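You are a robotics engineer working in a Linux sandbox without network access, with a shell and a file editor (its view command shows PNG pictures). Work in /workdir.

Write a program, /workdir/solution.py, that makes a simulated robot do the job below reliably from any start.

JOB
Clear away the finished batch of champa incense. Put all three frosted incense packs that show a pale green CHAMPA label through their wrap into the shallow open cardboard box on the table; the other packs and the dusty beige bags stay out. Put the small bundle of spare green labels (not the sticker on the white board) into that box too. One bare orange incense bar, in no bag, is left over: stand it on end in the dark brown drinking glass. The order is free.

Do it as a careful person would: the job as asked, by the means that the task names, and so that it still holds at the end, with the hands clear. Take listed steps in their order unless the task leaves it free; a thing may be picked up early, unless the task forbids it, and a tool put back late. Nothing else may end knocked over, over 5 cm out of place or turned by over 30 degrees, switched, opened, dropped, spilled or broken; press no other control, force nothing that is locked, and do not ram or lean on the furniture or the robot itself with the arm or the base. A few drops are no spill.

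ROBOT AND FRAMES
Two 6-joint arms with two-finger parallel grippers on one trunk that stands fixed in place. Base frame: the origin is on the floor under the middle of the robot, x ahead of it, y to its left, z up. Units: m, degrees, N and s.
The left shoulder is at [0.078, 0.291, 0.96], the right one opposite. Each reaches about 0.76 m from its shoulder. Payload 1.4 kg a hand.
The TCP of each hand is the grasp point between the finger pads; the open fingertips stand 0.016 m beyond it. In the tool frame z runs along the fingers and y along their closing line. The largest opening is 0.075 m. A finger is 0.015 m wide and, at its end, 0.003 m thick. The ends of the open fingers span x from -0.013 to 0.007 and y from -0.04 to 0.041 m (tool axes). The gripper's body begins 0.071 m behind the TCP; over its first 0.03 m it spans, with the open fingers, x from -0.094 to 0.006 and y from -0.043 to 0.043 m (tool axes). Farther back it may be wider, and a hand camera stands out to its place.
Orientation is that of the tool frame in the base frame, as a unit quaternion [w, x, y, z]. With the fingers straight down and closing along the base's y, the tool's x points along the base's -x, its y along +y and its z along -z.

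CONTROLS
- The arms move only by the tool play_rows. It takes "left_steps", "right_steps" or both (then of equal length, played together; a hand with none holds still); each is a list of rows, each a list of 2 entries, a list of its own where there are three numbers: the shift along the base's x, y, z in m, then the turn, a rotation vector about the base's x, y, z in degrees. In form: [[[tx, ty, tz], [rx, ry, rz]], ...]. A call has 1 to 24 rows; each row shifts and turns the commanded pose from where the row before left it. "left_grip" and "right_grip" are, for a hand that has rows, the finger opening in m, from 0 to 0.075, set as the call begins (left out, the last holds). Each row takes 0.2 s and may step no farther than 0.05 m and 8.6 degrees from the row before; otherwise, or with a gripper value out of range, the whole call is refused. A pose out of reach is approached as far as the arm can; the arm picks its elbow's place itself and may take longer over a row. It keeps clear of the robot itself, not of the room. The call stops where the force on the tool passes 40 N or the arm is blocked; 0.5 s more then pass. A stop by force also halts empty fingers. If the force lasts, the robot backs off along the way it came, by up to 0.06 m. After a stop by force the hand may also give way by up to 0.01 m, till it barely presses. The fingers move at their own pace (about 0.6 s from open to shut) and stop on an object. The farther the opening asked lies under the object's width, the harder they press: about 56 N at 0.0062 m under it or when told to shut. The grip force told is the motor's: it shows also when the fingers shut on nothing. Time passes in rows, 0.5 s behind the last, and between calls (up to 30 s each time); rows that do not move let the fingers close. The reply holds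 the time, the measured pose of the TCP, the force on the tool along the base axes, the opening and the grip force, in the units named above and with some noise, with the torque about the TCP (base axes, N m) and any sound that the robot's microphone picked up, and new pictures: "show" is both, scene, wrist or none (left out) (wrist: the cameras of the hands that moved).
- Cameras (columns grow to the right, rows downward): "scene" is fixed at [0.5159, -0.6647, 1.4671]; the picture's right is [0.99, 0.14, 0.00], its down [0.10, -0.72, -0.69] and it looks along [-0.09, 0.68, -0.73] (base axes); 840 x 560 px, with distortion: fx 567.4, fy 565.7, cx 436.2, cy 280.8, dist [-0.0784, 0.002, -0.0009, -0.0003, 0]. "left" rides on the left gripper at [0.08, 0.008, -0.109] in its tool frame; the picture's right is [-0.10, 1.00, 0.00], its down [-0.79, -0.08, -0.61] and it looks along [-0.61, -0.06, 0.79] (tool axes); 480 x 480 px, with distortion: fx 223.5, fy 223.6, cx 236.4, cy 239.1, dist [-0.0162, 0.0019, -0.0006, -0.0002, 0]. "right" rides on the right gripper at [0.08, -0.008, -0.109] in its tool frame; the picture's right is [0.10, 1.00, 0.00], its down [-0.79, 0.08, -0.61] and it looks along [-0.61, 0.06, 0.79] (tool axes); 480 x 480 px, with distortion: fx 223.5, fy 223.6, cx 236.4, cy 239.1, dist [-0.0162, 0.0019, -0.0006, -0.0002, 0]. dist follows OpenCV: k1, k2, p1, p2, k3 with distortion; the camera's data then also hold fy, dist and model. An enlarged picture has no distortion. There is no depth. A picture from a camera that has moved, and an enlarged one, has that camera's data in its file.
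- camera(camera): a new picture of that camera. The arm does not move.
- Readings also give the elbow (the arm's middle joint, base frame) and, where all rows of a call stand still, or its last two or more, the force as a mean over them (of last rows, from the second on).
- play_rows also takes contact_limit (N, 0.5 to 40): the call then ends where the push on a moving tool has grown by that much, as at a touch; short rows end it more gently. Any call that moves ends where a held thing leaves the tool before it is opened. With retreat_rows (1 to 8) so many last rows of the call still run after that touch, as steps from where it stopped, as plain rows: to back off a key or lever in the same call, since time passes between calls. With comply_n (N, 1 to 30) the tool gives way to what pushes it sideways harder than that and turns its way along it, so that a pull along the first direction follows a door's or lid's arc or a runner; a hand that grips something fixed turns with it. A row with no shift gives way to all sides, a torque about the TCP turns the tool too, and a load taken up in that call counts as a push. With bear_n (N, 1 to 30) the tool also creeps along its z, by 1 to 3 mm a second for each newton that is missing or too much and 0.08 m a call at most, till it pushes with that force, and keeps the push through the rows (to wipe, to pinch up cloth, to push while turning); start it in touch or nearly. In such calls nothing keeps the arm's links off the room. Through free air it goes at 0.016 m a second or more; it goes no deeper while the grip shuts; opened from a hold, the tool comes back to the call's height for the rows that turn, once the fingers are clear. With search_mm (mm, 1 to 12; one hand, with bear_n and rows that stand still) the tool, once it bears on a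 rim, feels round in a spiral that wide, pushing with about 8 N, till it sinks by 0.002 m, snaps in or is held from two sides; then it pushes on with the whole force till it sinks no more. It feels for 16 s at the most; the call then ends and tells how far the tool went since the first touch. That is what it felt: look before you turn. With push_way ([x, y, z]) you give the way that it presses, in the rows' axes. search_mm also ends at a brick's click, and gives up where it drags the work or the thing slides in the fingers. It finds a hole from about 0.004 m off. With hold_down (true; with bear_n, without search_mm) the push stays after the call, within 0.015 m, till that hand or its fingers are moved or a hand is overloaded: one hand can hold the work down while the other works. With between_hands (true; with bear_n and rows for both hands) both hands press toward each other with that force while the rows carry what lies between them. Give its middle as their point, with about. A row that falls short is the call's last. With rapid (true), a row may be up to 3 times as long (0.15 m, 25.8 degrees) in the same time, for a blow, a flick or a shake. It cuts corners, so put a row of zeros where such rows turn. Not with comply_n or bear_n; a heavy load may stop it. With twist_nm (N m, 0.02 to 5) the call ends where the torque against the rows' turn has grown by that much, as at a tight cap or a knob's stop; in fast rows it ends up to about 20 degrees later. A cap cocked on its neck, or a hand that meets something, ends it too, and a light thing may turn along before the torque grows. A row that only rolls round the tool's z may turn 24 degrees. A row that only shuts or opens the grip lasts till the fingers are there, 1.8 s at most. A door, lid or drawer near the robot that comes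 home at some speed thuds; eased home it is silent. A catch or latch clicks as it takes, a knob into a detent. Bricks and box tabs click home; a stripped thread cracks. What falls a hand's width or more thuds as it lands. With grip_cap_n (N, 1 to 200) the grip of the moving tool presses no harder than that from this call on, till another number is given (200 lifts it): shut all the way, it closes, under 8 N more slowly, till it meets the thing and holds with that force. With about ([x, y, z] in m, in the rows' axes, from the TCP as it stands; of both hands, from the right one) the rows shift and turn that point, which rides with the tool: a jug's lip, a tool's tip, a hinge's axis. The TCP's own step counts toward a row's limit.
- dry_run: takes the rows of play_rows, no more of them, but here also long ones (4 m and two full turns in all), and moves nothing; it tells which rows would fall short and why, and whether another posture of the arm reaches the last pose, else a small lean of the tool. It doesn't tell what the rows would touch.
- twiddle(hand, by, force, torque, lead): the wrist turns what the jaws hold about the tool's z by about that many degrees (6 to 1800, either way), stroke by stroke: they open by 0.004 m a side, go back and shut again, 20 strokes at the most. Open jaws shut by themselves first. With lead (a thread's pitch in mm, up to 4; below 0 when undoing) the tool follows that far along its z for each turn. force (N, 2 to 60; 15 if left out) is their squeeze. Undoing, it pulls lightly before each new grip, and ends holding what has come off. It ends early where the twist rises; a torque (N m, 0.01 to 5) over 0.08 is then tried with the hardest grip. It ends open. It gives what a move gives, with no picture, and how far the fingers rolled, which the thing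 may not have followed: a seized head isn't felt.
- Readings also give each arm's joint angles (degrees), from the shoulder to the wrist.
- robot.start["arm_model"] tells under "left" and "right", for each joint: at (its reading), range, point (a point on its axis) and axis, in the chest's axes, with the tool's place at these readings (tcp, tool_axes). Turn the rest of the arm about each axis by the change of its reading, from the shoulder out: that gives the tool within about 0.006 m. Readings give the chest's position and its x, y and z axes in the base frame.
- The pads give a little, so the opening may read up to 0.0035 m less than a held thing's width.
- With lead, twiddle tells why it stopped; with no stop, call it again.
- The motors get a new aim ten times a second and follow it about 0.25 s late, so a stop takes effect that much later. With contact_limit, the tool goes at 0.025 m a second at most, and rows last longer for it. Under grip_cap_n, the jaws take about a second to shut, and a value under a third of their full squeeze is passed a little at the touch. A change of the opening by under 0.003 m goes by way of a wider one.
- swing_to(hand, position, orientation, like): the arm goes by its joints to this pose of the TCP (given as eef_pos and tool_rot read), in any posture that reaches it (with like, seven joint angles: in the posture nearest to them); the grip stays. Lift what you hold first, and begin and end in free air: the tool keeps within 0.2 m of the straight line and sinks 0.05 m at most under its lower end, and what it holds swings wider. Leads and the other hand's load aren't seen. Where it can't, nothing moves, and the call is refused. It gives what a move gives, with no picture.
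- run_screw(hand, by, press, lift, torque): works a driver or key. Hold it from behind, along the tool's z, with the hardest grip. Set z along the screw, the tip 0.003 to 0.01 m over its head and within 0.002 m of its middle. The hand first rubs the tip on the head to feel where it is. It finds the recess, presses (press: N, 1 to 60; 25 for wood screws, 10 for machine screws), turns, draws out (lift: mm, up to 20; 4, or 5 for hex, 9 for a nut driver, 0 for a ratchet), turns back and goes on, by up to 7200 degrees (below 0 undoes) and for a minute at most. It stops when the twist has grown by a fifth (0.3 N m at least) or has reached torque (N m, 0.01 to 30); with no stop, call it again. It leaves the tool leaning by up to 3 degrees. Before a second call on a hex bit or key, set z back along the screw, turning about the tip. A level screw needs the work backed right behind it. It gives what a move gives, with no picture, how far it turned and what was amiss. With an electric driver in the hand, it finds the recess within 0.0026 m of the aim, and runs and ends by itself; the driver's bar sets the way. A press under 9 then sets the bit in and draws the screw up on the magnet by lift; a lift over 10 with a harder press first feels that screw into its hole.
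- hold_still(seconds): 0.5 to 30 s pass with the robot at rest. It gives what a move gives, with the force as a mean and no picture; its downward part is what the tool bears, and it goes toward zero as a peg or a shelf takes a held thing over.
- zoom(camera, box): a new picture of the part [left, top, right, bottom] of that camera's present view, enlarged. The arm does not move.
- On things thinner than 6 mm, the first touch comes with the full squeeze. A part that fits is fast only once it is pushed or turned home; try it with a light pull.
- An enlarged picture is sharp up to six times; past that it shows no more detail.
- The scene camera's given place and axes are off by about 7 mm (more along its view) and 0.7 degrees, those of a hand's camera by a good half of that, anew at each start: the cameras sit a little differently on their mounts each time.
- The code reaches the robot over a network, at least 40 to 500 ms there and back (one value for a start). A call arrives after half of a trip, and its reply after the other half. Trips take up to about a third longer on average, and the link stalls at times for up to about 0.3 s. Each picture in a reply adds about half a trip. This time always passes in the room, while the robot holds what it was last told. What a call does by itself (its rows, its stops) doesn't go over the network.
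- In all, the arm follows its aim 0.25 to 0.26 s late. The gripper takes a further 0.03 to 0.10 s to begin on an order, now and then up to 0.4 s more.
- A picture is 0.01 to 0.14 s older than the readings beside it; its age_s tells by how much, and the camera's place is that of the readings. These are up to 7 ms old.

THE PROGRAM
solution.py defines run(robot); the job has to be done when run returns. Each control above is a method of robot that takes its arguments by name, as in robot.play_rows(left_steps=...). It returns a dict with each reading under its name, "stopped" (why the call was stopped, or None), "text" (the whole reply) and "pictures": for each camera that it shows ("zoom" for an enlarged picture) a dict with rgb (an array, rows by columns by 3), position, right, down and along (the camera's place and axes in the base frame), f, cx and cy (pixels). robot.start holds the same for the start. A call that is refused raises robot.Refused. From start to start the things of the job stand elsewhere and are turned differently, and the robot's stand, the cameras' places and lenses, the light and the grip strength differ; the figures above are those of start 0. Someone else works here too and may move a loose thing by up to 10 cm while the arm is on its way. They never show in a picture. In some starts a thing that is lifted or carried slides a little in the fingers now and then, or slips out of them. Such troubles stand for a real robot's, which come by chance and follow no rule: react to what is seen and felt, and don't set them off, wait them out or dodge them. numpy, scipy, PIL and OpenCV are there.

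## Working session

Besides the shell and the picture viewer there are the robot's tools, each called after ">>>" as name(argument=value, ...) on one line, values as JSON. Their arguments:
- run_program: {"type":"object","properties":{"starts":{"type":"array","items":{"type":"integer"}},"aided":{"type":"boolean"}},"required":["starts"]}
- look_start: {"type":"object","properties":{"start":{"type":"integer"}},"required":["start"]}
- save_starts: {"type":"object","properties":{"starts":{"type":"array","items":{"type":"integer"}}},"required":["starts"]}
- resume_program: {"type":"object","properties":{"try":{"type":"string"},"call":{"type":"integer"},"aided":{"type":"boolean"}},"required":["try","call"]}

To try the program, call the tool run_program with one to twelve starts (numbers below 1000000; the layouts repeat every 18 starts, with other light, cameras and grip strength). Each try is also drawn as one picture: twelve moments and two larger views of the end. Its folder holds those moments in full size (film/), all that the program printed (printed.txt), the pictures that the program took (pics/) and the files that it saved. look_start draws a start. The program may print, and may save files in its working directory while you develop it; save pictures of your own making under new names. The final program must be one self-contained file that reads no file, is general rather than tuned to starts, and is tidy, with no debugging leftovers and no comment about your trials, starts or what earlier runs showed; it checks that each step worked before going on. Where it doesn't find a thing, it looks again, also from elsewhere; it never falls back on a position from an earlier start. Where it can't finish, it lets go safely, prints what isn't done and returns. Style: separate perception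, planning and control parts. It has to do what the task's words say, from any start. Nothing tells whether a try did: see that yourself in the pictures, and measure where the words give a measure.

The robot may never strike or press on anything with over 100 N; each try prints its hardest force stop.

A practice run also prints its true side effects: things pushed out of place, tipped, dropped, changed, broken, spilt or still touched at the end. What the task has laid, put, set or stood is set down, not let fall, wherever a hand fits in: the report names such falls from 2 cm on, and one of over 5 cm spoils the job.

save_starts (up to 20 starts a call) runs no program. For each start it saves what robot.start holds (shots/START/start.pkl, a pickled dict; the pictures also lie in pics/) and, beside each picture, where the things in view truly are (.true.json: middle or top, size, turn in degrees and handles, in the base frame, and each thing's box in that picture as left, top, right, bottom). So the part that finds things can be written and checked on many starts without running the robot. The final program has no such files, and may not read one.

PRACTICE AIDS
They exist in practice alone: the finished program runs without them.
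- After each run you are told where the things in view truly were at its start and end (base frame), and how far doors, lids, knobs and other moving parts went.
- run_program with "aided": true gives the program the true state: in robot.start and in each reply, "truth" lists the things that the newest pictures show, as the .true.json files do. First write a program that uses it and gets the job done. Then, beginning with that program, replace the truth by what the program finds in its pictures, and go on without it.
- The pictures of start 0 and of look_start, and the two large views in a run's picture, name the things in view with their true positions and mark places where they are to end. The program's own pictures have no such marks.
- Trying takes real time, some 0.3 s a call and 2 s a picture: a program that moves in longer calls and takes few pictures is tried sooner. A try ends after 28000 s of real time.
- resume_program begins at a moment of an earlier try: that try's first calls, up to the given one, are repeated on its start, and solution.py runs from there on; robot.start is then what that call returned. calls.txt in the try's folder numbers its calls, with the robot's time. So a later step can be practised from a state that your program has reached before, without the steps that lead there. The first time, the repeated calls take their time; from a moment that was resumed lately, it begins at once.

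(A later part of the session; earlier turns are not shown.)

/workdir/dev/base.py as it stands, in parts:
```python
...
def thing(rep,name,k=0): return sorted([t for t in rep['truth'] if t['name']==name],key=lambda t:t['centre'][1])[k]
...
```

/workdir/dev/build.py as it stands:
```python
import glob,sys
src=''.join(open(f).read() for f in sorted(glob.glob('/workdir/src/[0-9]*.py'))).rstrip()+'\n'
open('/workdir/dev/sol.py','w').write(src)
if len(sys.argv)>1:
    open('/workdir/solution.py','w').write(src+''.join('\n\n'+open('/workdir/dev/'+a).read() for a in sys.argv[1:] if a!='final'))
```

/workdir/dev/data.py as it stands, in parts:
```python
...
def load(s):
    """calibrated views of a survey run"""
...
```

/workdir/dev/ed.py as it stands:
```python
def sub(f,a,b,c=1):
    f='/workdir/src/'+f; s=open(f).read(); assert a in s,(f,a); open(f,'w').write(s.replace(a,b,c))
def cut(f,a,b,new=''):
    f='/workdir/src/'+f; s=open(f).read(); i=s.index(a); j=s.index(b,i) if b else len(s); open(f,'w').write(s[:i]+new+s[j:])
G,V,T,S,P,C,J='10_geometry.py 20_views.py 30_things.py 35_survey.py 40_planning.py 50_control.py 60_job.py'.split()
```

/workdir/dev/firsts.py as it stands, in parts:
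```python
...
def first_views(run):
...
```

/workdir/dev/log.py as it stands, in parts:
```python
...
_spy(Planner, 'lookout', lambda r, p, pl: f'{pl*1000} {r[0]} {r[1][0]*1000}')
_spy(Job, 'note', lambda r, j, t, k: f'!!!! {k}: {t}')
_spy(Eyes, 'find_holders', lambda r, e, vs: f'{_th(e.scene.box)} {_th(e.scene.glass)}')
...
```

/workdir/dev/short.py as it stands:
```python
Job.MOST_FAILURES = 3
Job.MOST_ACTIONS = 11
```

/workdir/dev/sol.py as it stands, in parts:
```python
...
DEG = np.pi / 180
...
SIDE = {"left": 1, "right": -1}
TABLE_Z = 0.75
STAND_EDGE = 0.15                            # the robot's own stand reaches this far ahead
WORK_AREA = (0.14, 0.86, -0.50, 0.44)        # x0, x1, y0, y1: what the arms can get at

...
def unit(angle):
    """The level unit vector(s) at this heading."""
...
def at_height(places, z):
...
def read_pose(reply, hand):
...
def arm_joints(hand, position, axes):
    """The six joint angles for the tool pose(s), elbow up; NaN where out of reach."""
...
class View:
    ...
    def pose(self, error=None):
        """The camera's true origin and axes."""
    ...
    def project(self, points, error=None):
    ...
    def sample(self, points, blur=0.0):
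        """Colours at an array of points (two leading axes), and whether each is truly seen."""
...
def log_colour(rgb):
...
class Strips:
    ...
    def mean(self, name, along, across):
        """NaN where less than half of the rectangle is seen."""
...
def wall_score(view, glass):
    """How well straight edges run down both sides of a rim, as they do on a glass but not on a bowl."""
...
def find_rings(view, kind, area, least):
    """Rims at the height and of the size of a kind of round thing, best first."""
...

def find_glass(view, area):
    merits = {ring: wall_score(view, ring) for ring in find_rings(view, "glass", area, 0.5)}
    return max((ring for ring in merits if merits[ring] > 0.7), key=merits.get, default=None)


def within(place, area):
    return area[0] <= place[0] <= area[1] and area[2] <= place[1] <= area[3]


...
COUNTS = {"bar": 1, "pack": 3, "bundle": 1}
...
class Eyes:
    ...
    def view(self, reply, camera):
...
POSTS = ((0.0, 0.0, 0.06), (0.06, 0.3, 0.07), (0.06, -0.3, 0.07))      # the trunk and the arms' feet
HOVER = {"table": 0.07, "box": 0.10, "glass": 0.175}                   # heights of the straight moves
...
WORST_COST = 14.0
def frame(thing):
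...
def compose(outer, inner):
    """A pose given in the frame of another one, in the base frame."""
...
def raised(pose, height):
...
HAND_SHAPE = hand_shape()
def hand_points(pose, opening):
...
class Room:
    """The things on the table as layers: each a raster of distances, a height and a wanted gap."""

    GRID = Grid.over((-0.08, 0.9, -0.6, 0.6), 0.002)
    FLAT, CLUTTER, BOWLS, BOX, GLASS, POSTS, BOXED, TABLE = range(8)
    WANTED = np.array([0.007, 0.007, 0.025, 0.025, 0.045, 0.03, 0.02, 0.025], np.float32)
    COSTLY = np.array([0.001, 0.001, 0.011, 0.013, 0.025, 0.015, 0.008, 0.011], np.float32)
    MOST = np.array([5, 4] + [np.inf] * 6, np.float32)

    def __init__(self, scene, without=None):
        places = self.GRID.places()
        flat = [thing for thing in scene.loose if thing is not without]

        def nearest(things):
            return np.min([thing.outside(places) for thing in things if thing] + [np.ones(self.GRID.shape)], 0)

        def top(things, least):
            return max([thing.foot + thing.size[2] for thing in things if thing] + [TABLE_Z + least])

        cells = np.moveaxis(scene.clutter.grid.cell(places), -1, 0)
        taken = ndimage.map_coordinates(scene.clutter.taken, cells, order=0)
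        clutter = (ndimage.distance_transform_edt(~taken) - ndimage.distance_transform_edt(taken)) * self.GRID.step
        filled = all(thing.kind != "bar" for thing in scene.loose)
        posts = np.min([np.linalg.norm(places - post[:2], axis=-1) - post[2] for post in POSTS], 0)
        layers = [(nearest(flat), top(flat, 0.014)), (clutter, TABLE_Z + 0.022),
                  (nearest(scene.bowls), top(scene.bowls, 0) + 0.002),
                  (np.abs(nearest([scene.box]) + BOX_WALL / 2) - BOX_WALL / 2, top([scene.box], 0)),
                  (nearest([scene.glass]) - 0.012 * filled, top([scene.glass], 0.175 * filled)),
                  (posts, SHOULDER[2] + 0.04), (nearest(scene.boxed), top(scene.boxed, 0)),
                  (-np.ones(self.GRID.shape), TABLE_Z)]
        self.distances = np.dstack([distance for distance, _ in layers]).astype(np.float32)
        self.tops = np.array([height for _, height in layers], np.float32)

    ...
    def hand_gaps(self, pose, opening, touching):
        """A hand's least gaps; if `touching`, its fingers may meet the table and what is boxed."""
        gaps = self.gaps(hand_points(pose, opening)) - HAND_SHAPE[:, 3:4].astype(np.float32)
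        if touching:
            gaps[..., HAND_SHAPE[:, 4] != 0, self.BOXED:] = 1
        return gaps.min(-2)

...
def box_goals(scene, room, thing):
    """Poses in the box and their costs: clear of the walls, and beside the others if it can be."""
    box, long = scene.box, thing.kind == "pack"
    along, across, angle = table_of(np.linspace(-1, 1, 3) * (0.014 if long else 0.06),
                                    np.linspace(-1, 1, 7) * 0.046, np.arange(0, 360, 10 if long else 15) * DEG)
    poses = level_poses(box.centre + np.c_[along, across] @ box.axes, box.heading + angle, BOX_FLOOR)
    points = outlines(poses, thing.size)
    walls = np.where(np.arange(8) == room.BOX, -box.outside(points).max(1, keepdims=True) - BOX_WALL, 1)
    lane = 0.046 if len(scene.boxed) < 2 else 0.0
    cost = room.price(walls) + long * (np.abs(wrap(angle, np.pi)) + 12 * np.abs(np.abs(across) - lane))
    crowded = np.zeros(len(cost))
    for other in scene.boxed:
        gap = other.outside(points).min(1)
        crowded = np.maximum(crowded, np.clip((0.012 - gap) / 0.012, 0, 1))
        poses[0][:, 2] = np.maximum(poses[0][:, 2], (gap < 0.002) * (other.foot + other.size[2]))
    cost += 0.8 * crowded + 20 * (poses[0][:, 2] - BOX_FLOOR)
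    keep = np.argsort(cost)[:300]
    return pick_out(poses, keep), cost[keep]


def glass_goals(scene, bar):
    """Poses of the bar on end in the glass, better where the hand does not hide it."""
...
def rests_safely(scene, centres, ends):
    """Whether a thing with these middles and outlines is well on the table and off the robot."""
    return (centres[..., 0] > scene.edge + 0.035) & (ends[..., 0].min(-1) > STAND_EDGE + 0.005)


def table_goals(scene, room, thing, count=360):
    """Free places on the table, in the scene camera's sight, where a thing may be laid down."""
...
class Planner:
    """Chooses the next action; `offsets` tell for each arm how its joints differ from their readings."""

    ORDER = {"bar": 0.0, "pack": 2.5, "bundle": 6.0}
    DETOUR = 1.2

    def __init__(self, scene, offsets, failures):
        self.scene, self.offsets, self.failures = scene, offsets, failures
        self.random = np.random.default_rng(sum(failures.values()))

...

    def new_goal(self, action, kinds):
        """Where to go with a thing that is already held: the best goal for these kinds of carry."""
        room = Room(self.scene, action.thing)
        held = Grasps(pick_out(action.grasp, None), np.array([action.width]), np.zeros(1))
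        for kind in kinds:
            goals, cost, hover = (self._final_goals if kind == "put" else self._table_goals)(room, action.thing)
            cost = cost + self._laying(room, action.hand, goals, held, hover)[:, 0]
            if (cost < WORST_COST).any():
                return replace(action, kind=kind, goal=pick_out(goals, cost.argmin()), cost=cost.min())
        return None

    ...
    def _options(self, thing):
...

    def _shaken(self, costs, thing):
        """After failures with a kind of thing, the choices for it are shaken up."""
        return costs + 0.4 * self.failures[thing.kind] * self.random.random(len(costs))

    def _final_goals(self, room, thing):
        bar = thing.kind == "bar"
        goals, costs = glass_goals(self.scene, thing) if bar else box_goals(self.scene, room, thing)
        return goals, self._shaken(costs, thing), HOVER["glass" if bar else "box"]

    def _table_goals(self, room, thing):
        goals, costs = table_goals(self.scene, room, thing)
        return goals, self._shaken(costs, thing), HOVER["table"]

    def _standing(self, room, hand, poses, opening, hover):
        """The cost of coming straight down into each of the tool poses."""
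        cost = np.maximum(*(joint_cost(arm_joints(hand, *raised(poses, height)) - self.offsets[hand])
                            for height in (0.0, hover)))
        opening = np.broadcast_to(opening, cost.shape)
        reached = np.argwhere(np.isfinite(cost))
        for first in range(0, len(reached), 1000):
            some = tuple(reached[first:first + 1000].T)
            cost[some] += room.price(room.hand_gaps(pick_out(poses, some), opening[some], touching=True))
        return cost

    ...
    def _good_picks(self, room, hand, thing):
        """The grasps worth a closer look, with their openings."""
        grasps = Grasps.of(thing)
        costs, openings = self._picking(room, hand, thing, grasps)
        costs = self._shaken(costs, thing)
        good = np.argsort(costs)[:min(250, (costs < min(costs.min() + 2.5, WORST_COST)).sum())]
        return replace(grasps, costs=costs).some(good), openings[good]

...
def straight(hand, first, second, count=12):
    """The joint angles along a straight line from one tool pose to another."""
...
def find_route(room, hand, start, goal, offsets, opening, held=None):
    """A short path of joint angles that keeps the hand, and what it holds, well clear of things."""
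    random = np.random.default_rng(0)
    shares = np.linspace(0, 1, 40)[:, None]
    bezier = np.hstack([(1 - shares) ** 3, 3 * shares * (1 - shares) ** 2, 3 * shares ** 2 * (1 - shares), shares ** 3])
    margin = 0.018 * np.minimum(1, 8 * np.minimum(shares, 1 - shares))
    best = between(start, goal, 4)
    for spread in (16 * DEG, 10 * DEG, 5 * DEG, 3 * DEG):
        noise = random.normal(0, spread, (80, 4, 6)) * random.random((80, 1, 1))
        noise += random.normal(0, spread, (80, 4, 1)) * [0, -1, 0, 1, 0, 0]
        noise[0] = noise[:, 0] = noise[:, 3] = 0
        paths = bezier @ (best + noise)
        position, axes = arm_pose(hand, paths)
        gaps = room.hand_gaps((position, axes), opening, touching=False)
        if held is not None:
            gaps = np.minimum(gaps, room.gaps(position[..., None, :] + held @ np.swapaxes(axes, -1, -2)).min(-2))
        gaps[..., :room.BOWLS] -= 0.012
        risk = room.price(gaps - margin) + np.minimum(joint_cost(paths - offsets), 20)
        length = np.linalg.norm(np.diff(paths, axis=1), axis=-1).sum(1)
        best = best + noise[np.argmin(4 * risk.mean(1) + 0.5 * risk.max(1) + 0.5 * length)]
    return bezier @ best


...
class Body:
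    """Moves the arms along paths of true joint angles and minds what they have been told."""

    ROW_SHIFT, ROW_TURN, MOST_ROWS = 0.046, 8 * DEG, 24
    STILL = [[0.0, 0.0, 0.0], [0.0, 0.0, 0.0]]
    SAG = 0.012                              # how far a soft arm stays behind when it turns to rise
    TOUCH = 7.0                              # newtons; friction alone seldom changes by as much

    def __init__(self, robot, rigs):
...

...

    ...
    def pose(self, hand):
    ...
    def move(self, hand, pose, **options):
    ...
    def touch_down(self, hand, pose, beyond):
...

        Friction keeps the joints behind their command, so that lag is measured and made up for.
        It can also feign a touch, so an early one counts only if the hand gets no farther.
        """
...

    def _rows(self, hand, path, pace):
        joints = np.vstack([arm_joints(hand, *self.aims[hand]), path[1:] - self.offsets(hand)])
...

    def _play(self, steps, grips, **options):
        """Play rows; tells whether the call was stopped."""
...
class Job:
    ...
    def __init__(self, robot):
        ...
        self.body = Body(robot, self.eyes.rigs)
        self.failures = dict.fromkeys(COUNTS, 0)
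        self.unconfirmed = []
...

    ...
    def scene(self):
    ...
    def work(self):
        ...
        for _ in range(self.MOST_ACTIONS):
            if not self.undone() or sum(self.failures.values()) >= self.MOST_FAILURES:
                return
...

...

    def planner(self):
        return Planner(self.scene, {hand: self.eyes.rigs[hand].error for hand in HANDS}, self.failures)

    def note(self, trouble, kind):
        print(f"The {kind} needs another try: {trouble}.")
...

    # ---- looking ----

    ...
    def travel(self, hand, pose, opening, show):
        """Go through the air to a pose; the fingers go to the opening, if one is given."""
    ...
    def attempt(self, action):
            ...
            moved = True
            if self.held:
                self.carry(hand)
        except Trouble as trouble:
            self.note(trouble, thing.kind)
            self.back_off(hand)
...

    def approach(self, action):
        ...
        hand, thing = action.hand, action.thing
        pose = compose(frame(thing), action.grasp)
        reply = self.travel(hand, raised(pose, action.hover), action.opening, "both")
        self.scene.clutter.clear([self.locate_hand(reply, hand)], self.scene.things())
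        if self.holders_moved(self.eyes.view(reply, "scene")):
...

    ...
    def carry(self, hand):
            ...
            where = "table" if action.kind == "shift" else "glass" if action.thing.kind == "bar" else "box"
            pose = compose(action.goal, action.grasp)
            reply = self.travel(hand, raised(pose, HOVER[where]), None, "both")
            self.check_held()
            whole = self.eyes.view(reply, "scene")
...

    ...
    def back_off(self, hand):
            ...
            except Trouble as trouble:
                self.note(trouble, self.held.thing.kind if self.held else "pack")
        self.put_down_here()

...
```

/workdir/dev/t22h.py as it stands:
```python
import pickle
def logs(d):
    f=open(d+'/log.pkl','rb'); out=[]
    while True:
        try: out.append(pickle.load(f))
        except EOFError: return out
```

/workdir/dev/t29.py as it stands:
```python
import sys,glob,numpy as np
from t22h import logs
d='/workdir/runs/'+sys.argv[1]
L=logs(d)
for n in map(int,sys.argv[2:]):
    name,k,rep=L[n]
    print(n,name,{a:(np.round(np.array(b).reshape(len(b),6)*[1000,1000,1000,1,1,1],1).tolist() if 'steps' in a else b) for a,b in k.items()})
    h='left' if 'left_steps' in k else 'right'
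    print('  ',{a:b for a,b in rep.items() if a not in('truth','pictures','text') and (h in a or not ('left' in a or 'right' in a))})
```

```bash
cd /workdir/dev; cat > t36.py <<'EOF'
from sol import *
import pickle
np.set_printoptions(precision=0,suppress=True,linewidth=200)
B=[b for b in pickle.load(open('/workdir/pics/bound.pkl','rb')) if 'body' in b[3]]
B.append(('right',np.array([0.274,0.085,0.825]),Rotation.from_quat([0.991,0.004,0.136,-0.013]).as_matrix(),'',180,-15))
def gap(P,bx=0.13,z0=0.85,z1=0.893,by=0.4):
    e=np.stack([P[:,0]-bx,np.abs(P[:,1])-by,np.abs(P[:,2]-(z0+z1)/2)-(z1-z0)/2],-1)
    return np.linalg.norm(np.maximum(e,0),axis=1)+np.minimum(e.max(1),0)
rows=[]
for hand,p,R,_,hd,pt in B:
    P=hand_points((p,R),0.075); g=gap(P)-HAND_SHAPE[:,3]
    post=np.min([np.where(P[:,2]<1.0+(k==0),np.linalg.norm(P[:,:2]-q[:2],axis=1)-q[2],1) for k,q in enumerate(POSTS)],0)-HAND_SHAPE[:,3]
    j=arm_joints(hand,p,R)
    rows.append((p[2],hd,pt,p[0]*1000,p[1]*1000*SIDE[hand],g[:-3].min()*1000,g[:-3].argmin(),g[-3:].min()*1000,post[:-3].min()*1000,post[-3:].min()*1000,j[2]/DEG))
rows=np.array(sorted(rows)); rows[:,0]*=1000
print('z hd pt x y | body gap, idx, cam gap | post body, cam | elbow', len(HAND_SHAPE))
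for r in rows:
    if r[0]<900 and r[4] in(-100,0,100,200) or r[1]==180: print(r.round().astype(int).tolist())
print(HAND_SHAPE[[int(k) for k in set(rows[:,6])]]*1000,set(rows[:,6]))
EOF
python t36.py
```

```text
z hd pt x y | body gap, idx, cam gap | post body, cam | elbow 70
[766, -90, 0, 228, 200, 35, 65, 74, 37, 128, 157]
[766, -90, 0, 228, 200, 35, 65, 74, 37, 128, 157]
[766, -45, 0, 212, 200, 43, 61, -4, 50, 91, 153]
[766, -45, 0, 213, 200, 44, 63, -3, 51, 92, 152]
[766, -45, 25, 280, 100, 65, 65, 36, 128, 104, 127]
[766, -45, 25, 280, 200, 65, 65, 36, 93, 133, 146]
[766, -45, 25, 280, 200, 65, 65, 36, 93, 133, 146]
[766, 0, 0, 187, 200, 38, 65, -32, 56, 13, 152]
[766, 0, 0, 187, 200, 38, 65, -32, 56, 13, 152]
[766, 0, 25, 309, 0, 85, 65, 27, 132, 95, 113]
[766, 0, 25, 309, 100, 85, 65, 27, 152, 121, 134]
[766, 0, 25, 309, 200, 85, 65, 27, 100, 61, 149]
[766, 0, 25, 309, 200, 85, 65, 27, 100, 61, 149]
[766, 0, 50, 308, 0, 10, 66, 55, 37, 76, 128]
[766, 0, 50, 308, 100, 10, 66, 55, 67, 105, 151]
[766, 45, 0, 213, 200, 44, 61, -3, 86, 4, 146]
[766, 45, 0, 213, 200, 44, 63, -3, 86, 4, 146]
[766, 90, 0, 228, 200, 35, 65, 74, 71, 74, 147]
[766, 90, 0, 228, 200, 35, 65, 74, 71, 74, 147]
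[766, 90, 25, 228, 0, 36, 47, 75, 100, 145, 130]
[766, 90, 25, 228, 100, 36, 47, 75, 99, 88, 148]
[766, 90, 25, 228, 200, 36, 21, 75, 42, 77, 159]
[766, 90, 25, 228, 200, 36, 47, 75, 42, 77, 159]
[766, 135, -15, 285, 200, 27, 65, 139, 90, 161, 145]
[766, 135, -15, 285, 200, 27, 65, 139, 90, 161, 145]
[766, 135, 0, 273, 200, 42, 54, 150, 84, 163, 146]
[766, 135, 0, 275, 200, 44, 52, 152, 86, 165, 146]
[825, 180, -15, 274, -85, 26, 52, 137, 69, 208, 98]
[850, -90, 0, 209, 200, 21, 22, 86, 18, 114, 151]
[850, -90, 0, 209, 200, 21, 48, 86, 18, 114, 151]
[850, -45, 0, 201, 200, 26, 25, 53, 41, 86, 146]
[850, -45, 0, 201, 200, 26, 51, 53, 41, 86, 146]
[850, -45, 25, 204, 200, 10, 25, 4, 41, 72, 148]
[850, -45, 25, 204, 200, 10, 51, 4, 41, 72, 148]
[850, -45, 25, 205, 100, 11, 25, 4, 56, 29, 129]
[850, 0, 0, 171, 200, 34, 16, 52, 41, 9, 146]
[850, 0, 0, 172, 200, 35, 16, 52, 42, 9, 146]
[850, 0, 25, 175, 0, 16, 25, 4, -2, -39, 119]
[850, 0, 25, 175, 100, 16, 25, 4, 36, 26, 142]
[850, 0, 25, 175, 200, 16, 25, 4, 19, 7, 158]
[850, 0, 25, 175, 200, 16, 25, 4, 19, 7, 158]
[850, 0, 50, 324, 0, 66, 65, 22, 53, 92, 123]
[850, 0, 50, 324, 100, 66, 65, 22, 81, 119, 145]
[850, 45, 0, 200, 200, 25, 51, 52, 90, -8, 140]
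[850, 45, 0, 201, 200, 26, 25, 53, 91, -7, 140]
[850, 90, 0, 209, 200, 21, 22, 86, 58, 55, 141]
[850, 90, 0, 209, 200, 21, 48, 86, 58, 55, 141]
[850, 90, 25, 210, 0, 19, 51, 61, 82, 133, 125]
[850, 90, 25, 210, 100, 19, 51, 61, 93, 72, 143]
[850, 90, 25, 210, 200, 19, 25, 61, 43, 59, 152]
[850, 90, 25, 210, 200, 19, 51, 61, 43, 59, 152]
[850, 135, -15, 224, 200, -14, 47, 110, 51, 107, 146]
[850, 135, -15, 225, 200, -14, 21, 111, 52, 108, 146]
[850, 135, 0, 213, 200, 1, 43, 117, 48, 107, 147]
[850, 135, 0, 214, 200, 2, 17, 118, 48, 108, 147]
[850, 170, -15, 210, 100, -14, 47, 99, 20, 156, 140]
[850, 170, 5, 194, 100, 2, 43, 115, 60, 176, 136]
[[   -6.    -0.    16.     0. -1000.]
 [   -6.    -2.    16.     0. -1000.]
 [    4.    -0.    16.     0. -1000.]
 [    4.    -2.    16.     0. -1000.]
 [    6.    -0.     0.     0. -1000.]
 [  -22.    -9.   -10.     0. -1000.]
 [    7.   -12.   -20.     0. -1000.]
 [  -60.   -19.   -40.     0. -1000.]
 [  -94.   -24.   -55.     0. -1000.]
 [  -69.   -24.   -55.     0. -1000.]
 [    7.   -24.   -55.     0. -1000.]
 [   -6.     0.    16.     0.  1000.]
 [   -6.     2.    16.     0.  1000.]
 [    4.     0.    16.     0.  1000.]
 [    4.     2.    16.     0.  1000.]
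 [  -22.     9.   -10.     0.  1000.]
 [  -32.    12.   -20.     0.  1000.]
 [    7.    12.   -20.     0.  1000.]
 [  -60.    19.   -40.     0.  1000.]
 [  -94.    24.   -55.     0.  1000.]
 [  -69.    24.   -55.     0.  1000.]
 [    7.    24.   -55.     0.  1000.]
 [  -86.   -40.   -85.    12.     0.]
 [  -86.    40.   -85.    12.     0.]
 [   -2.   -40.   -85.    12.     0.]
 [   -2.    40.   -85.    12.     0.]
 [  -44.     0.  -166.    70.     0.]
 [  -44.     0.  -240.    55.     0.]] {np.float64(0.0), np.float64(1.0), np.float64(2.0), np.float64(3.0), np.float64(10.0), np.float64(12.0), np.float64(16.0), np.float64(17.0), np.float64(21.0), np.float64(22.0), np.float64(25.0), np.float64(26.0), np.float64(27.0), np.float64(28.0), np.float64(29.0), np.float64(38.0), np.float64(40.0), np.float64(42.0), np.float64(43.0), np.float64(47.0), np.float64(48.0), np.float64(51.0), np.float64(52.0), np.float64(54.0), np.float64(61.0), np.float64(63.0), np.float64(65.0), np.float64(66.0)}
```

```bash
cd /workdir/dev; cat > t37.py <<'EOF'
from sol import *
import pickle
np.set_printoptions(precision=0,suppress=True,linewidth=200)
B=[b for b in pickle.load(open('/workdir/pics/bound.pkl','rb')) if 'body' in b[3] and b[1][2]<0.9 and -0.15<b[1][1]*SIDE[b[0]]<0.25]
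B.append(('right',np.array([0.274,0.085,0.825]),Rotation.from_quat([0.991,0.004,0.136,-0.013]).as_matrix(),'',180,-15))
seen={}; [seen.setdefault((b[1][2],abs(b[4]),b[5]),b) for b in B]; B=list(seen.values())
PP=np.array([hand_points((b[1],b[2]),0.075 if b[4]!=180 else 0.046) for b in B])
def gap(P,bx,z0,z1):
    e=np.stack([P[...,0]-bx,np.abs(P[...,2]-(z0+z1)/2)-(z1-z0)/2],-1)
    return np.linalg.norm(np.maximum(e,0),axis=-1)+np.minimum(e.max(-1),0)
res=[]
for bx,z0,z1 in itertools.product(np.arange(0.11,0.2,0.005),np.arange(0.74,0.86,0.01),np.arange(0.8,0.9,0.005)):
    if z1<z0+0.015: continue
    g=(gap(PP,bx,z0,z1)-HAND_SHAPE[:,3]); m=g.min(1); res.append((m.std(),bx,z0,z1,m.mean(),m.max()))
res.sort()
for r in res[:6]: print(np.array(r)*1000)
for par in(res[0][1:4],(0.15,0.7,0.85)):
    g=gap(PP,*par)-HAND_SHAPE[:,3]
    print([(int(b[1][2]*1000),b[4],b[5],round(x.min()*1000),int(x.argmin())) for b,x in zip(B,g)])
EOF
python t37.py
cat > t38.py <<'EOF'
from firsts import *
ims=[]
for run in('010_start54','010_start55'):
    s,ov,H=first_views(run); im=np.clip(255*(ov.pixels[...,2::-1]/255)**0.5,0,255).astype(np.uint8).copy()
    for z,col in((0.85,(0,255,0)),(0.89,(0,0,255))):
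        for x in(0.15,):
            P=ov.project(np.array([[x,y,z] for y in np.linspace(-0.4,0.4,9)]+[[-0.05,0.4,z]])); cv2.polylines(im,[P.astype(np.int32)],False,col,1)
    ims.append(im[:330])
cv2.imwrite('../pics/beam.png',np.vstack(ims))
EOF
python t38.py
```

```text
[  4. 160. 800. 855.   5.   9.]
[  4. 160. 800. 860.   3.   9.]
[  4. 170. 790. 865.  -6.  -2.]
[  4. 165. 800. 860.  -1.   5.]
[  4. 165. 810. 860.  -1.   5.]
[  4. 165. 820. 860.  -1.   5.]
[(766, 0, 0, 6, 69), (766, 0, 25, -5, 69), (766, 45, 0, 5, 25), (766, 90, 0, 6, 22), (766, 90, 25, 6, 22), (766, 135, 0, 5, 21), (766, 135, -15, 9, 21), (766, -45, 25, 4, 69), (850, 0, 0, 6, 10), (850, 0, 25, 5, 13), (850, 45, 0, 6, 11), (850, 90, 0, 5, 9), (850, 90, 25, 4, 13), (850, 135, 0, 7, 12), (850, 135, -15, 8, 14), (850, -45, 25, 4, 39), (766, 0, 50, 1, 69), (850, 0, 50, -7, 69), (850, 170, -15, 8, 40), (850, 170, 5, 8, 38), (825, 180, -15, 8, 21)]
[(766, 0, 0, 11, 69), (766, 0, 25, 5, 69), (766, 45, 0, 11, 69), (766, 90, 0, 16, 22), (766, 90, 25, 16, 22), (766, 135, 0, 15, 21), (766, 135, -15, 17, 21), (766, -45, 25, 14, 69), (850, 0, 0, 16, 10), (850, 0, 25, 16, 13), (850, 45, 0, 16, 11), (850, 90, 0, 15, 9), (850, 90, 25, 15, 13), (850, 135, 0, 18, 12), (850, 135, -15, 18, 14), (850, -45, 25, 15, 39), (766, 0, 50, -14, 69), (850, 0, 50, 4, 69), (850, 170, -15, 19, 40), (850, 170, 5, 19, 38), (825, 180, -15, 19, 21)]
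```

View /workdir/pics/beam.png

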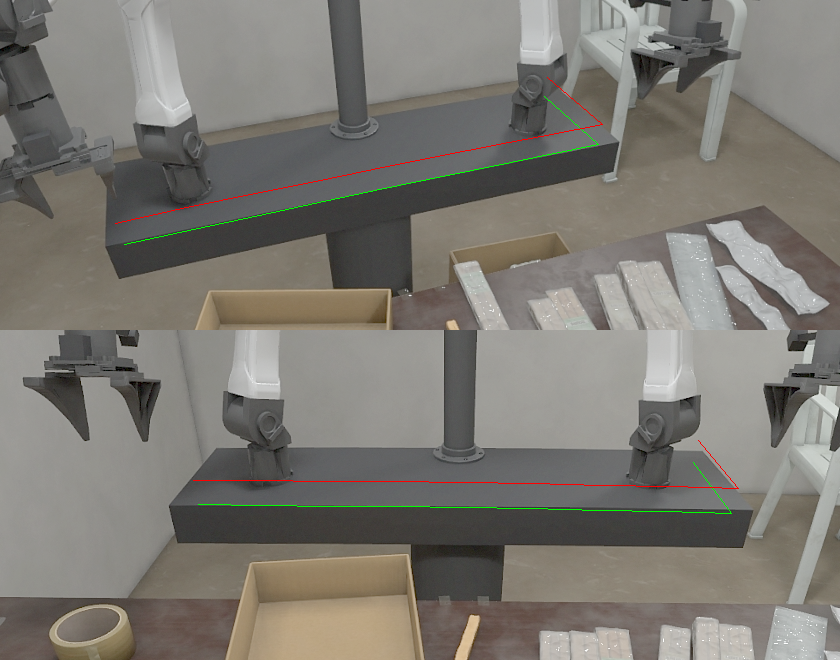

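```bash
cd /workdir/dev; sed -n '/#96 /,/#105 /p' ../runs/010_start54/trace.txt | sed -E 's/wall [0-9\/]+ //' | cut -c1-130; python t22.py 010_start54 97 106 0.186 | cut -c1-150; python t29.py 010_start54 101 102 | grep -v '^10' | tr ',' '\n' | grep -i -E 'sound|heard|grasp|micro|thud|slip'; grep -c . ../runs/010_start54/calls.txt; sed -n 100,106p ../runs/010_start54/calls.txt; python - <<'EOF'
import glob,collections
from t22h import logs
c=collections.Counter()
for d in sorted(glob.glob('/workdir/runs/008*')+glob.glob('/workdir/runs/010*')):
    for n,(name,k,rep) in enumerate(logs(d)):
        for a,b in rep.items():
            if any(w in a for w in('sound','heard','micro')): print(d[-11:],n,a,b)
EOF
```

```text
   #96 left rows 12 t 272.4 p [485. 151. 837.] F [-11.   4.   0.] w 0.0685  
locate n 90 shift [-1. -0.  1.] own [-0.2, 0.1, -0.3, 0.4, -0.6, -0.3]
find_holders box [ 405. -213.] 70 s0.89 glass [617. -45.] 0 s0.73
   #97 left rows 3 t 275.0 p [489. 151. 798.] F [0. 1. 1.] w 0.0685  
confirm pack [481. 150.] -8 s0.88 | wrist: pack [482. 150.] -8 s0.60 like 0.82 0.91
   #98 left rows 2 t 277.0 p [488. 149. 787.] F [-5.  2.  1.] w 0.0685  
   #99 left rows 4 t 279.3 p [489. 142. 769.] F [-3.  1.  0.] w 0.0685 stopped in row 4 (left hand): the force on the tool changed
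   #100 left rows 2 t 280.6 p [488. 142. 768.] F [-0.  0.  0.] w 0.0685 stopped in row 2 (left hand): the force on the tool change
touch_down height 1.6 off [ 1. -2.  2.]
   #101 left rows 1 t 281.9 p [488. 142. 768.] F [ 0. -0.  1.] w 0.0334  
   #102 left rows 3 t 283.3 p [488. 144. 846.] F [ 5. -3. -1.] w 0.0  
note !!!! pack: it has slipped from the fingers
   #103 left rows 2 t 284.4 p [488. 144. 846.] F [ 1. -1.  0.] w 0.0 stopped in row 1 (left hand): the held thing left the tool; t
note !!!! pack: stopped in row 1 (left hand): the held thing left the tool
   #104 left rows 2 t 285.6 p [486. 144. 874.] F [-2.  1. -2.] w 0.0  
   #105 left rows 12 t 289.2 p [ 251.  446. 1001.] F [2. 2. 3.] w 0.0  
97 l 275.0 [489. 151. 798.] 0.0685 [0. 1. 1.] [486. 151. 758.] y-97.0 t0
98 l 277.0 [488. 149. 787.] 0.0685 [-5.  2.  1.] [486. 151. 758.] y-97.0 t0
99 l 279.3 [489. 142. 769.] 0.0685 [-3.  1.  0.] [486. 151. 758.] y-97.0 t0
100 l 280.6 [488. 142. 768.] 0.0685 [-0.  0.  0.] [486. 151. 758.] y-97.0 t0
101 l 281.9 [488. 142. 768.] 0.0334 [ 0. -0.  1.] [485. 148. 758.] y-97.0 t0
102 l 283.3 [488. 144. 846.] 0.0 [ 5. -3. -1.] [481. 153. 758.] y-104.0 t0
103 l 284.4 [488. 144. 846.] 0.0 [ 1. -1.  0.] [481. 153. 758.] y-104.0 t0
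104 l 285.6 [486. 144. 874.] 0.0 [-2.  1. -2.] [481. 153. 758.] y-104.0 t0
105 l 289.2 [ 251.  446. 1001.] 0.0 [2. 2. 3.] [481. 153. 758.] y-104.0 t0
 'left_grasp_force': 55.5
 'left_grasp_force': 40.5
132
100 280.6 s play_rows
101 281.9 s play_rows
102 283.3 s play_rows
103 284.4 s play_rows
104 285.6 s play_rows
105 289.2 s play_rows
106 291.8 s zoom
```

```bash
cd /workdir/dev; cat > /tmp/e4.py <<'EOF'
from ed import *
# glass
cut(T,'def find_glass(','def within(','''def rim_contrast(view, ring):
    """How much lighter a rim is than what shows inside it."""
    places = ring.centre + np.array([0.005, 0.01, 0.015, 0.02, 0.036])[:, None, None] * unit(np.arange(60) * np.pi / 30)
    light = log_colour(view.sample(at_height(places, TABLE_Z + ring.size[2]))[0]).mean(2)
    return float(np.median(light[-1]) - np.median(light[:-1]))


def find_glass(view, area):
    """The best rim that has tall straight walls under it and is not filled with something light."""
    rings = [ring for ring in find_rings(view, "glass", area, 0.5) if wall_score(view, ring) > 0.72]
    return max(rings, default=None,
               key=lambda ring: ring.score + wall_score(view, ring) + min(rim_contrast(view, ring), 0))


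''')
# beam
sub(G,'STAND_EDGE = 0.15                            # the robot\'s own stand reaches this far ahead\n',
 'STAND_EDGE, STAND_SIDE, STAND_TOP = 0.15, 0.44, 0.85     # the beam that the arms stand on\n')
sub(P,'''    FLAT, CLUTTER, BOWLS, BOX, GLASS, POSTS, BOXED, TABLE = range(8)
    WANTED = np.array([0.007, 0.007, 0.025, 0.025, 0.045, 0.03, 0.02, 0.025], np.float32)
    COSTLY = np.array([0.001, 0.001, 0.011, 0.013, 0.025, 0.015, 0.008, 0.011], np.float32)
    MOST = np.array([5, 4] + [np.inf] * 6, np.float32)''','''    FLAT, CLUTTER, BOWLS, BOX, GLASS, POSTS, BOXED, TABLE, STAND = range(9)
    WANTED = np.array([0.007, 0.007, 0.025, 0.025, 0.045, 0.03, 0.02, 0.025, 0.043], np.float32)
    COSTLY = np.array([0.001, 0.001, 0.011, 0.013, 0.025, 0.015, 0.008, 0.011, 0.032], np.float32)
    MOST = np.array([5, 4] + [np.inf] * 7, np.float32)''')
sub(P,'''                  (-np.ones(self.GRID.shape), TABLE_Z)]''','''                  (-np.ones(self.GRID.shape), TABLE_Z),
                  (np.maximum(places[..., 0] - STAND_EDGE, np.abs(places[..., 1]) - STAND_SIDE), STAND_TOP)]''')
sub(P,"gaps[..., HAND_SHAPE[:, 4] != 0, self.BOXED:] = 1","gaps[..., HAND_SHAPE[:, 4] != 0, self.BOXED:self.STAND] = 1")
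sub(P,"np.arange(8) == room.BOX","np.arange(len(room.tops)) == room.BOX")
sub(P,"(ends[..., 0].min(-1) > STAND_EDGE + 0.005)","(ends[..., 0].min(-1) > STAND_EDGE + 0.015)")
sub(P,'''            gaps = np.minimum(gaps, room.gaps(position[..., None, :] + held @ np.swapaxes(axes, -1, -2)).min(-2))
''','''            load = room.gaps(position[..., None, :] + held @ np.swapaxes(axes, -1, -2)).min(-2)
            load[..., room.STAND] += 0.025
            gaps = np.minimum(gaps, load)
''')
# setbacks
cut(P,'    """Chooses the next action;','    def new_goal','''    """Chooses the next action.

    `offsets` tell for each arm how its joints differ from their readings, and `setbacks` are the
    hands and tool poses at which something has gone wrong.
    """

    ORDER = {"bar": 0.0, "pack": 2.5, "bundle": 6.0}
    DETOUR, SETBACK = 1.2, 1.0

    def __init__(self, scene, offsets, setbacks):
        self.scene, self.offsets, self.setbacks = scene, offsets, setbacks

    def next_action(self):
        options = [action for thing in self.scene.loose for action in self._options(thing)
                   if action.cost < WORST_COST]
        return min(options, default=None, key=lambda action: action.cost + self.ORDER[action.thing.kind])

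''')
cut(P,'    def _shaken(','    def _standing','''    def _final_goals(self, room, thing):
        if thing.kind == "bar":
            return (*glass_goals(self.scene, thing), HOVER["glass"])
        return (*box_goals(self.scene, room, thing), HOVER["box"])

    def _table_goals(self, room, thing):
        return (*table_goals(self.scene, room, thing), HOVER["table"])

''')
sub(P,"        costs = self._shaken(costs, thing)\n","")
sub(P,'''        opening = np.broadcast_to(opening, cost.shape)
''','''        for position, axes in (pose for which, pose in self.setbacks if which == hand):
            apart = ((poses[0] - position) ** 2).sum(-1) / 0.04 ** 2 + ((poses[1] - axes) ** 2).sum((-1, -2)) / 0.5
            cost = cost + self.SETBACK * np.exp(-apart)
        opening = np.broadcast_to(opening, cost.shape)
''')
sub(J,"self.failures = dict.fromkeys(COUNTS, 0)","self.setbacks = []\n        self.aim = None                      # the hand and the pose that the present step is about")
sub(J,"sum(self.failures.values()) >= self.MOST_FAILURES","len(self.setbacks) >= self.MOST_SETBACKS")
sub(J,"MOST_FAILURES","MOST_SETBACKS")
sub(J,"self.failures)","self.setbacks)")
cut(J,"    def note(","    # ---- looking",'''    def note(self, trouble):
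        print(f"Another try is needed: {trouble}.")
        self.setbacks.append(self.aim)

''')
sub(J,"self.note(trouble, thing.kind)","self.note(trouble)")
sub(J,'''                self.note(trouble, self.held.thing.kind if self.held else "pack")
''','''                if self.held:
                    self.note(trouble)
''')
sub(J,'''        pose = compose(frame(thing), action.grasp)
        reply = self.travel(''','''        pose = compose(frame(thing), action.grasp)
        self.aim = hand, pose
        reply = self.travel(''')
sub(J,'''            pose = compose(action.goal, action.grasp)
''','''            pose = compose(action.goal, action.grasp)
            self.aim = hand, pose
''')
# touch down
sub(C,'''    TOUCH = 7.0                              # newtons; friction alone seldom changes by as much
''','''    # Newtons that count as a touch in each attempt, and the height up to which that is believed.
    TOUCHES = ((9, 0.003), (15, 0.007), (22, 0.01), (22, 0.01))
''')
cut(C,'        It can also feign a touch','    def _rows','''        It can also feign a touch, so after an early one the hand tries again more firmly.
        """
        height = self.pose(hand)[0][2] - pose[0][2]
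        self.move(hand, raised(pose, height - 0.012))
        lag = arm_joints(hand, *self.aims[hand]) - arm_joints(hand, *read_pose(self.reply, hand))
        for force, believed in self.TOUCHES:
            start = raised(pose, self.pose(hand)[0][2] - pose[0][2])
            rows = self._rows(hand, straight(hand, start, raised(pose, -beyond)) + lag, 0.25)
            touched = self._play({hand: rows[:self.MOST_ROWS]}, {}, contact_limit=force)
            height = self.pose(hand)[0][2] - pose[0][2]
            if not touched or height < believed:
                break
        return height

''')
EOF
PYTHONPATH=. python /tmp/e4.py
sed -i 's/Job.MOST_FAILURES = 3/Job.MOST_SETBACKS = 4/; s/MOST_ACTIONS = 11/MOST_ACTIONS = 15/' short.py
sed -i "s/lambda r, j, t, k: f'!!!! {k}: {t}'/lambda r, j, t: f'!!!! {t}'/" log.py
sed -i 's/collections.Counter()/[]/' t17.py
python build.py log.py short.py; python fake.py 22 16; tail -5 /tmp/trace.txt | cut -c1-150; (python t17.py 'range(0,18,2)' > /tmp/a.txt & python t17.py 'range(1,18,2)' > /tmp/b.txt; wait); sort -n /tmp/a.txt /tmp/b.txt | sed 's/ o-\?[0-9]* w[0-9]*//g'
```

```text
survey box [ 360. -151.] 86 s0.79 | glass [546. -63.] 0 s0.68 | bowl [ 336. -420.] 0 s0.89 | bowl [562. 287.] 0 s0.73 | pack [381. 167.] -6 s0.94 | pa
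next_action ==== push pack [387. 204.] -5 s0.78 left pitch -0 at [494. 193. 766.] open 8 to [361. 206. 766.] cost 2.2
   #22 left rows 12 wall 0/29 t 3.8 p [491. 197. 836.] F [ 0. -1. -3.] w 0.008  
locate n 166 shift [-1. -9.  3.] own [1.0, -0.0, -0.6, 0.4, -0.3, 0.8]
find_holders box [ 360. -151.] 86 s0.79 glass [546. -63.] 0 s0.68
0 48s  put:pac:r p9 c0.2 | shift:bar:l p3 c3.1 | put:bar:r p-9 c1.8 | push:pac:l p20 c2.6 | shift:pac:l p3 c1.4 | put:pac:r p3 c0.2 | shift:pac:l p-3 c2.4 | put:pac:r p3 c1.2 | put:bun:l p45 c5.0
1 41s  put:bar:r p-9 c2.9 | push:pac:l p15 c2.1 | put:pac:r p-9 c0.9 | shift:pac:l p3 c1.4 | put:pac:r p-3 c0.2 | put:pac:l p27 c2.4 | put:bun:l p42 c2.1
2 34s  put:bar:l p-3 c1.8 | put:pac:r p15 c0.4 | push:pac:l p10 c2.5 | put:pac:l p15 c1.1 | shift:pac:l p3 c2.4 | put:pac:r p9 c1.2 | put:bun:l p42 c3.5
3 57s  shift:bar:l p15 c3.1 | put:bar:r p-9 c1.8 | push:pac:l p25 c2.2 | shift:pac:l p3 c1.4 | put:pac:r p3 c0.2 | shift:pac:l p3 c1.4 | put:pac:r p3 c0.2 | shift:pac:l p3 c2.4 | put:pac:r p3 c1.2 | put:bun:l p42 c4.5
4 37s  put:bar:l p-9 c1.8 | push:pac:l p-0 c2.2 | put:pac:l p15 c0.7 | shift:pac:l p3 c1.6 | put:pac:r p3 c0.2 | shift:pac:l p-9 c2.3 | put:pac:r p3 c1.1 | put:bun:l p21 c1.8
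5 45s  shift:bar:r p15 c3.2 | put:bar:l p-9 c1.8 | push:pac:l p25 c2.2 | put:pac:l p33 c1.4 | shift:pac:l p-3 c1.4 | put:pac:r p9 c0.2 | put:pac:l p39 c2.2 | put:bun:l p45 c9.5
6 58s  shift:bar:l p3 c3.0 | put:bar:l p-9 c1.8 | push:pac:l p-0 c2.1 | shift:pac:l p9 c1.4 | put:pac:r p3 c0.2 | shift:pac:l p3 c1.5 | put:pac:r p3 c0.2 | shift:pac:l p15 c2.4 | put:pac:r p3 c1.1 | put:bun:l p42 c2.4
7 34s  put:bar:r p3 c2.3 | push:pac:l p15 c2.1 | put:pac:r p-9 c0.8 | put:pac:r p27 c1.0 | put:pac:l p39 c2.3 | put:bun:l p33 c5.9
8 35s  put:bar:l p-3 c1.8 | push:pac:l p25 c2.2 | put:pac:l p27 c1.1 | shift:pac:l p-3 c1.4 | put:pac:r p9 c0.2 | put:pac:l p33 c1.9 | put:bun:l p42 c6.5
9 55s  put:pac:r p3 c0.2 | shift:bar:l p3 c3.0 | put:bar:l p-9 c1.8 | push:pac:l p10 c2.5 | shift:pac:l p-3 c1.4 | put:pac:r p3 c0.2 | shift:pac:l p-3 c2.4 | put:pac:r p3 c1.2 | shift:bun:l p39 c3.7 | put:bun:r p-0 c1.1
10 32s  put:bar:l p-9 c1.8 | push:pac:l p-0 c2.2 | put:pac:l p9 c0.2 | put:pac:l p-15 c1.2 | put:pac:l p15 c1.5 | put:bun:l p24 c2.7
11 37s  put:bar:r p-9 c1.8 | push:pac:l p-0 c2.0 | put:pac:l p15 c0.8 | shift:pac:l p9 c1.4 | put:pac:r p3 c0.2 | put:pac:l p21 c1.9 | put:bun:l p42 c4.7
12 39s  put:bar:r p-9 c1.9 | push:pac:l p5 c2.2 | shift:pac:l p3 c1.4 | put:pac:r p3 c0.2 | shift:pac:l p3 c1.5 | put:pac:r p9 c0.2 | shift:pac:l p27 c2.6 | put:pac:r p3 c1.1 | put:bun:l p36 c1.9
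13 32s  push:pac:l p-0 c2.1 | put:pac:l p15 c0.7 | put:pac:l p27 c1.0 | put:pac:l p27 c1.7 | put:bar:r p-9 c6.0 | put:bun:l p42 c2.3
14 37s  put:bar:l p-3 c2.5 | push:pac:l p-0 c2.0 | put:pac:l p27 c0.9 | shift:pac:l p9 c1.5 | put:pac:r p3 c0.2 | put:pac:l p33 c2.1 | put:bun:l p42 c4.1
15 59s  shift:bar:l p3 c3.1 | put:bar:r p-9 c1.8 | push:pac:l p25 c2.2 | shift:pac:l p3 c1.4 | put:pac:r p3 c0.2 | shift:pac:l p3 c1.4 | put:pac:r p3 c0.2 | shift:pac:l p3 c2.4 | put:pac:r p3 c1.2 | put:bun:l p42 c3.5
16 43s  shift:bar:l p21 c3.5 | put:bar:r p-3 c1.8 | push:pac:l p10 c2.1 | put:pac:l p15 c0.8 | shift:pac:l p-3 c1.5 | put:pac:r p9 c0.3 | put:pac:l p27 c1.6 | put:bun:l p27 c1.7
17 38s  put:bar:r p-9 c1.9 | push:pac:l p-0 c2.1 | put:pac:r p27 c1.2 | shift:pac:l p3 c1.5 | put:pac:r p-3 c0.2 | shift:pac:l p15 c2.4 | put:pac:r p3 c1.1 | put:bun:l p39 c2.0
```

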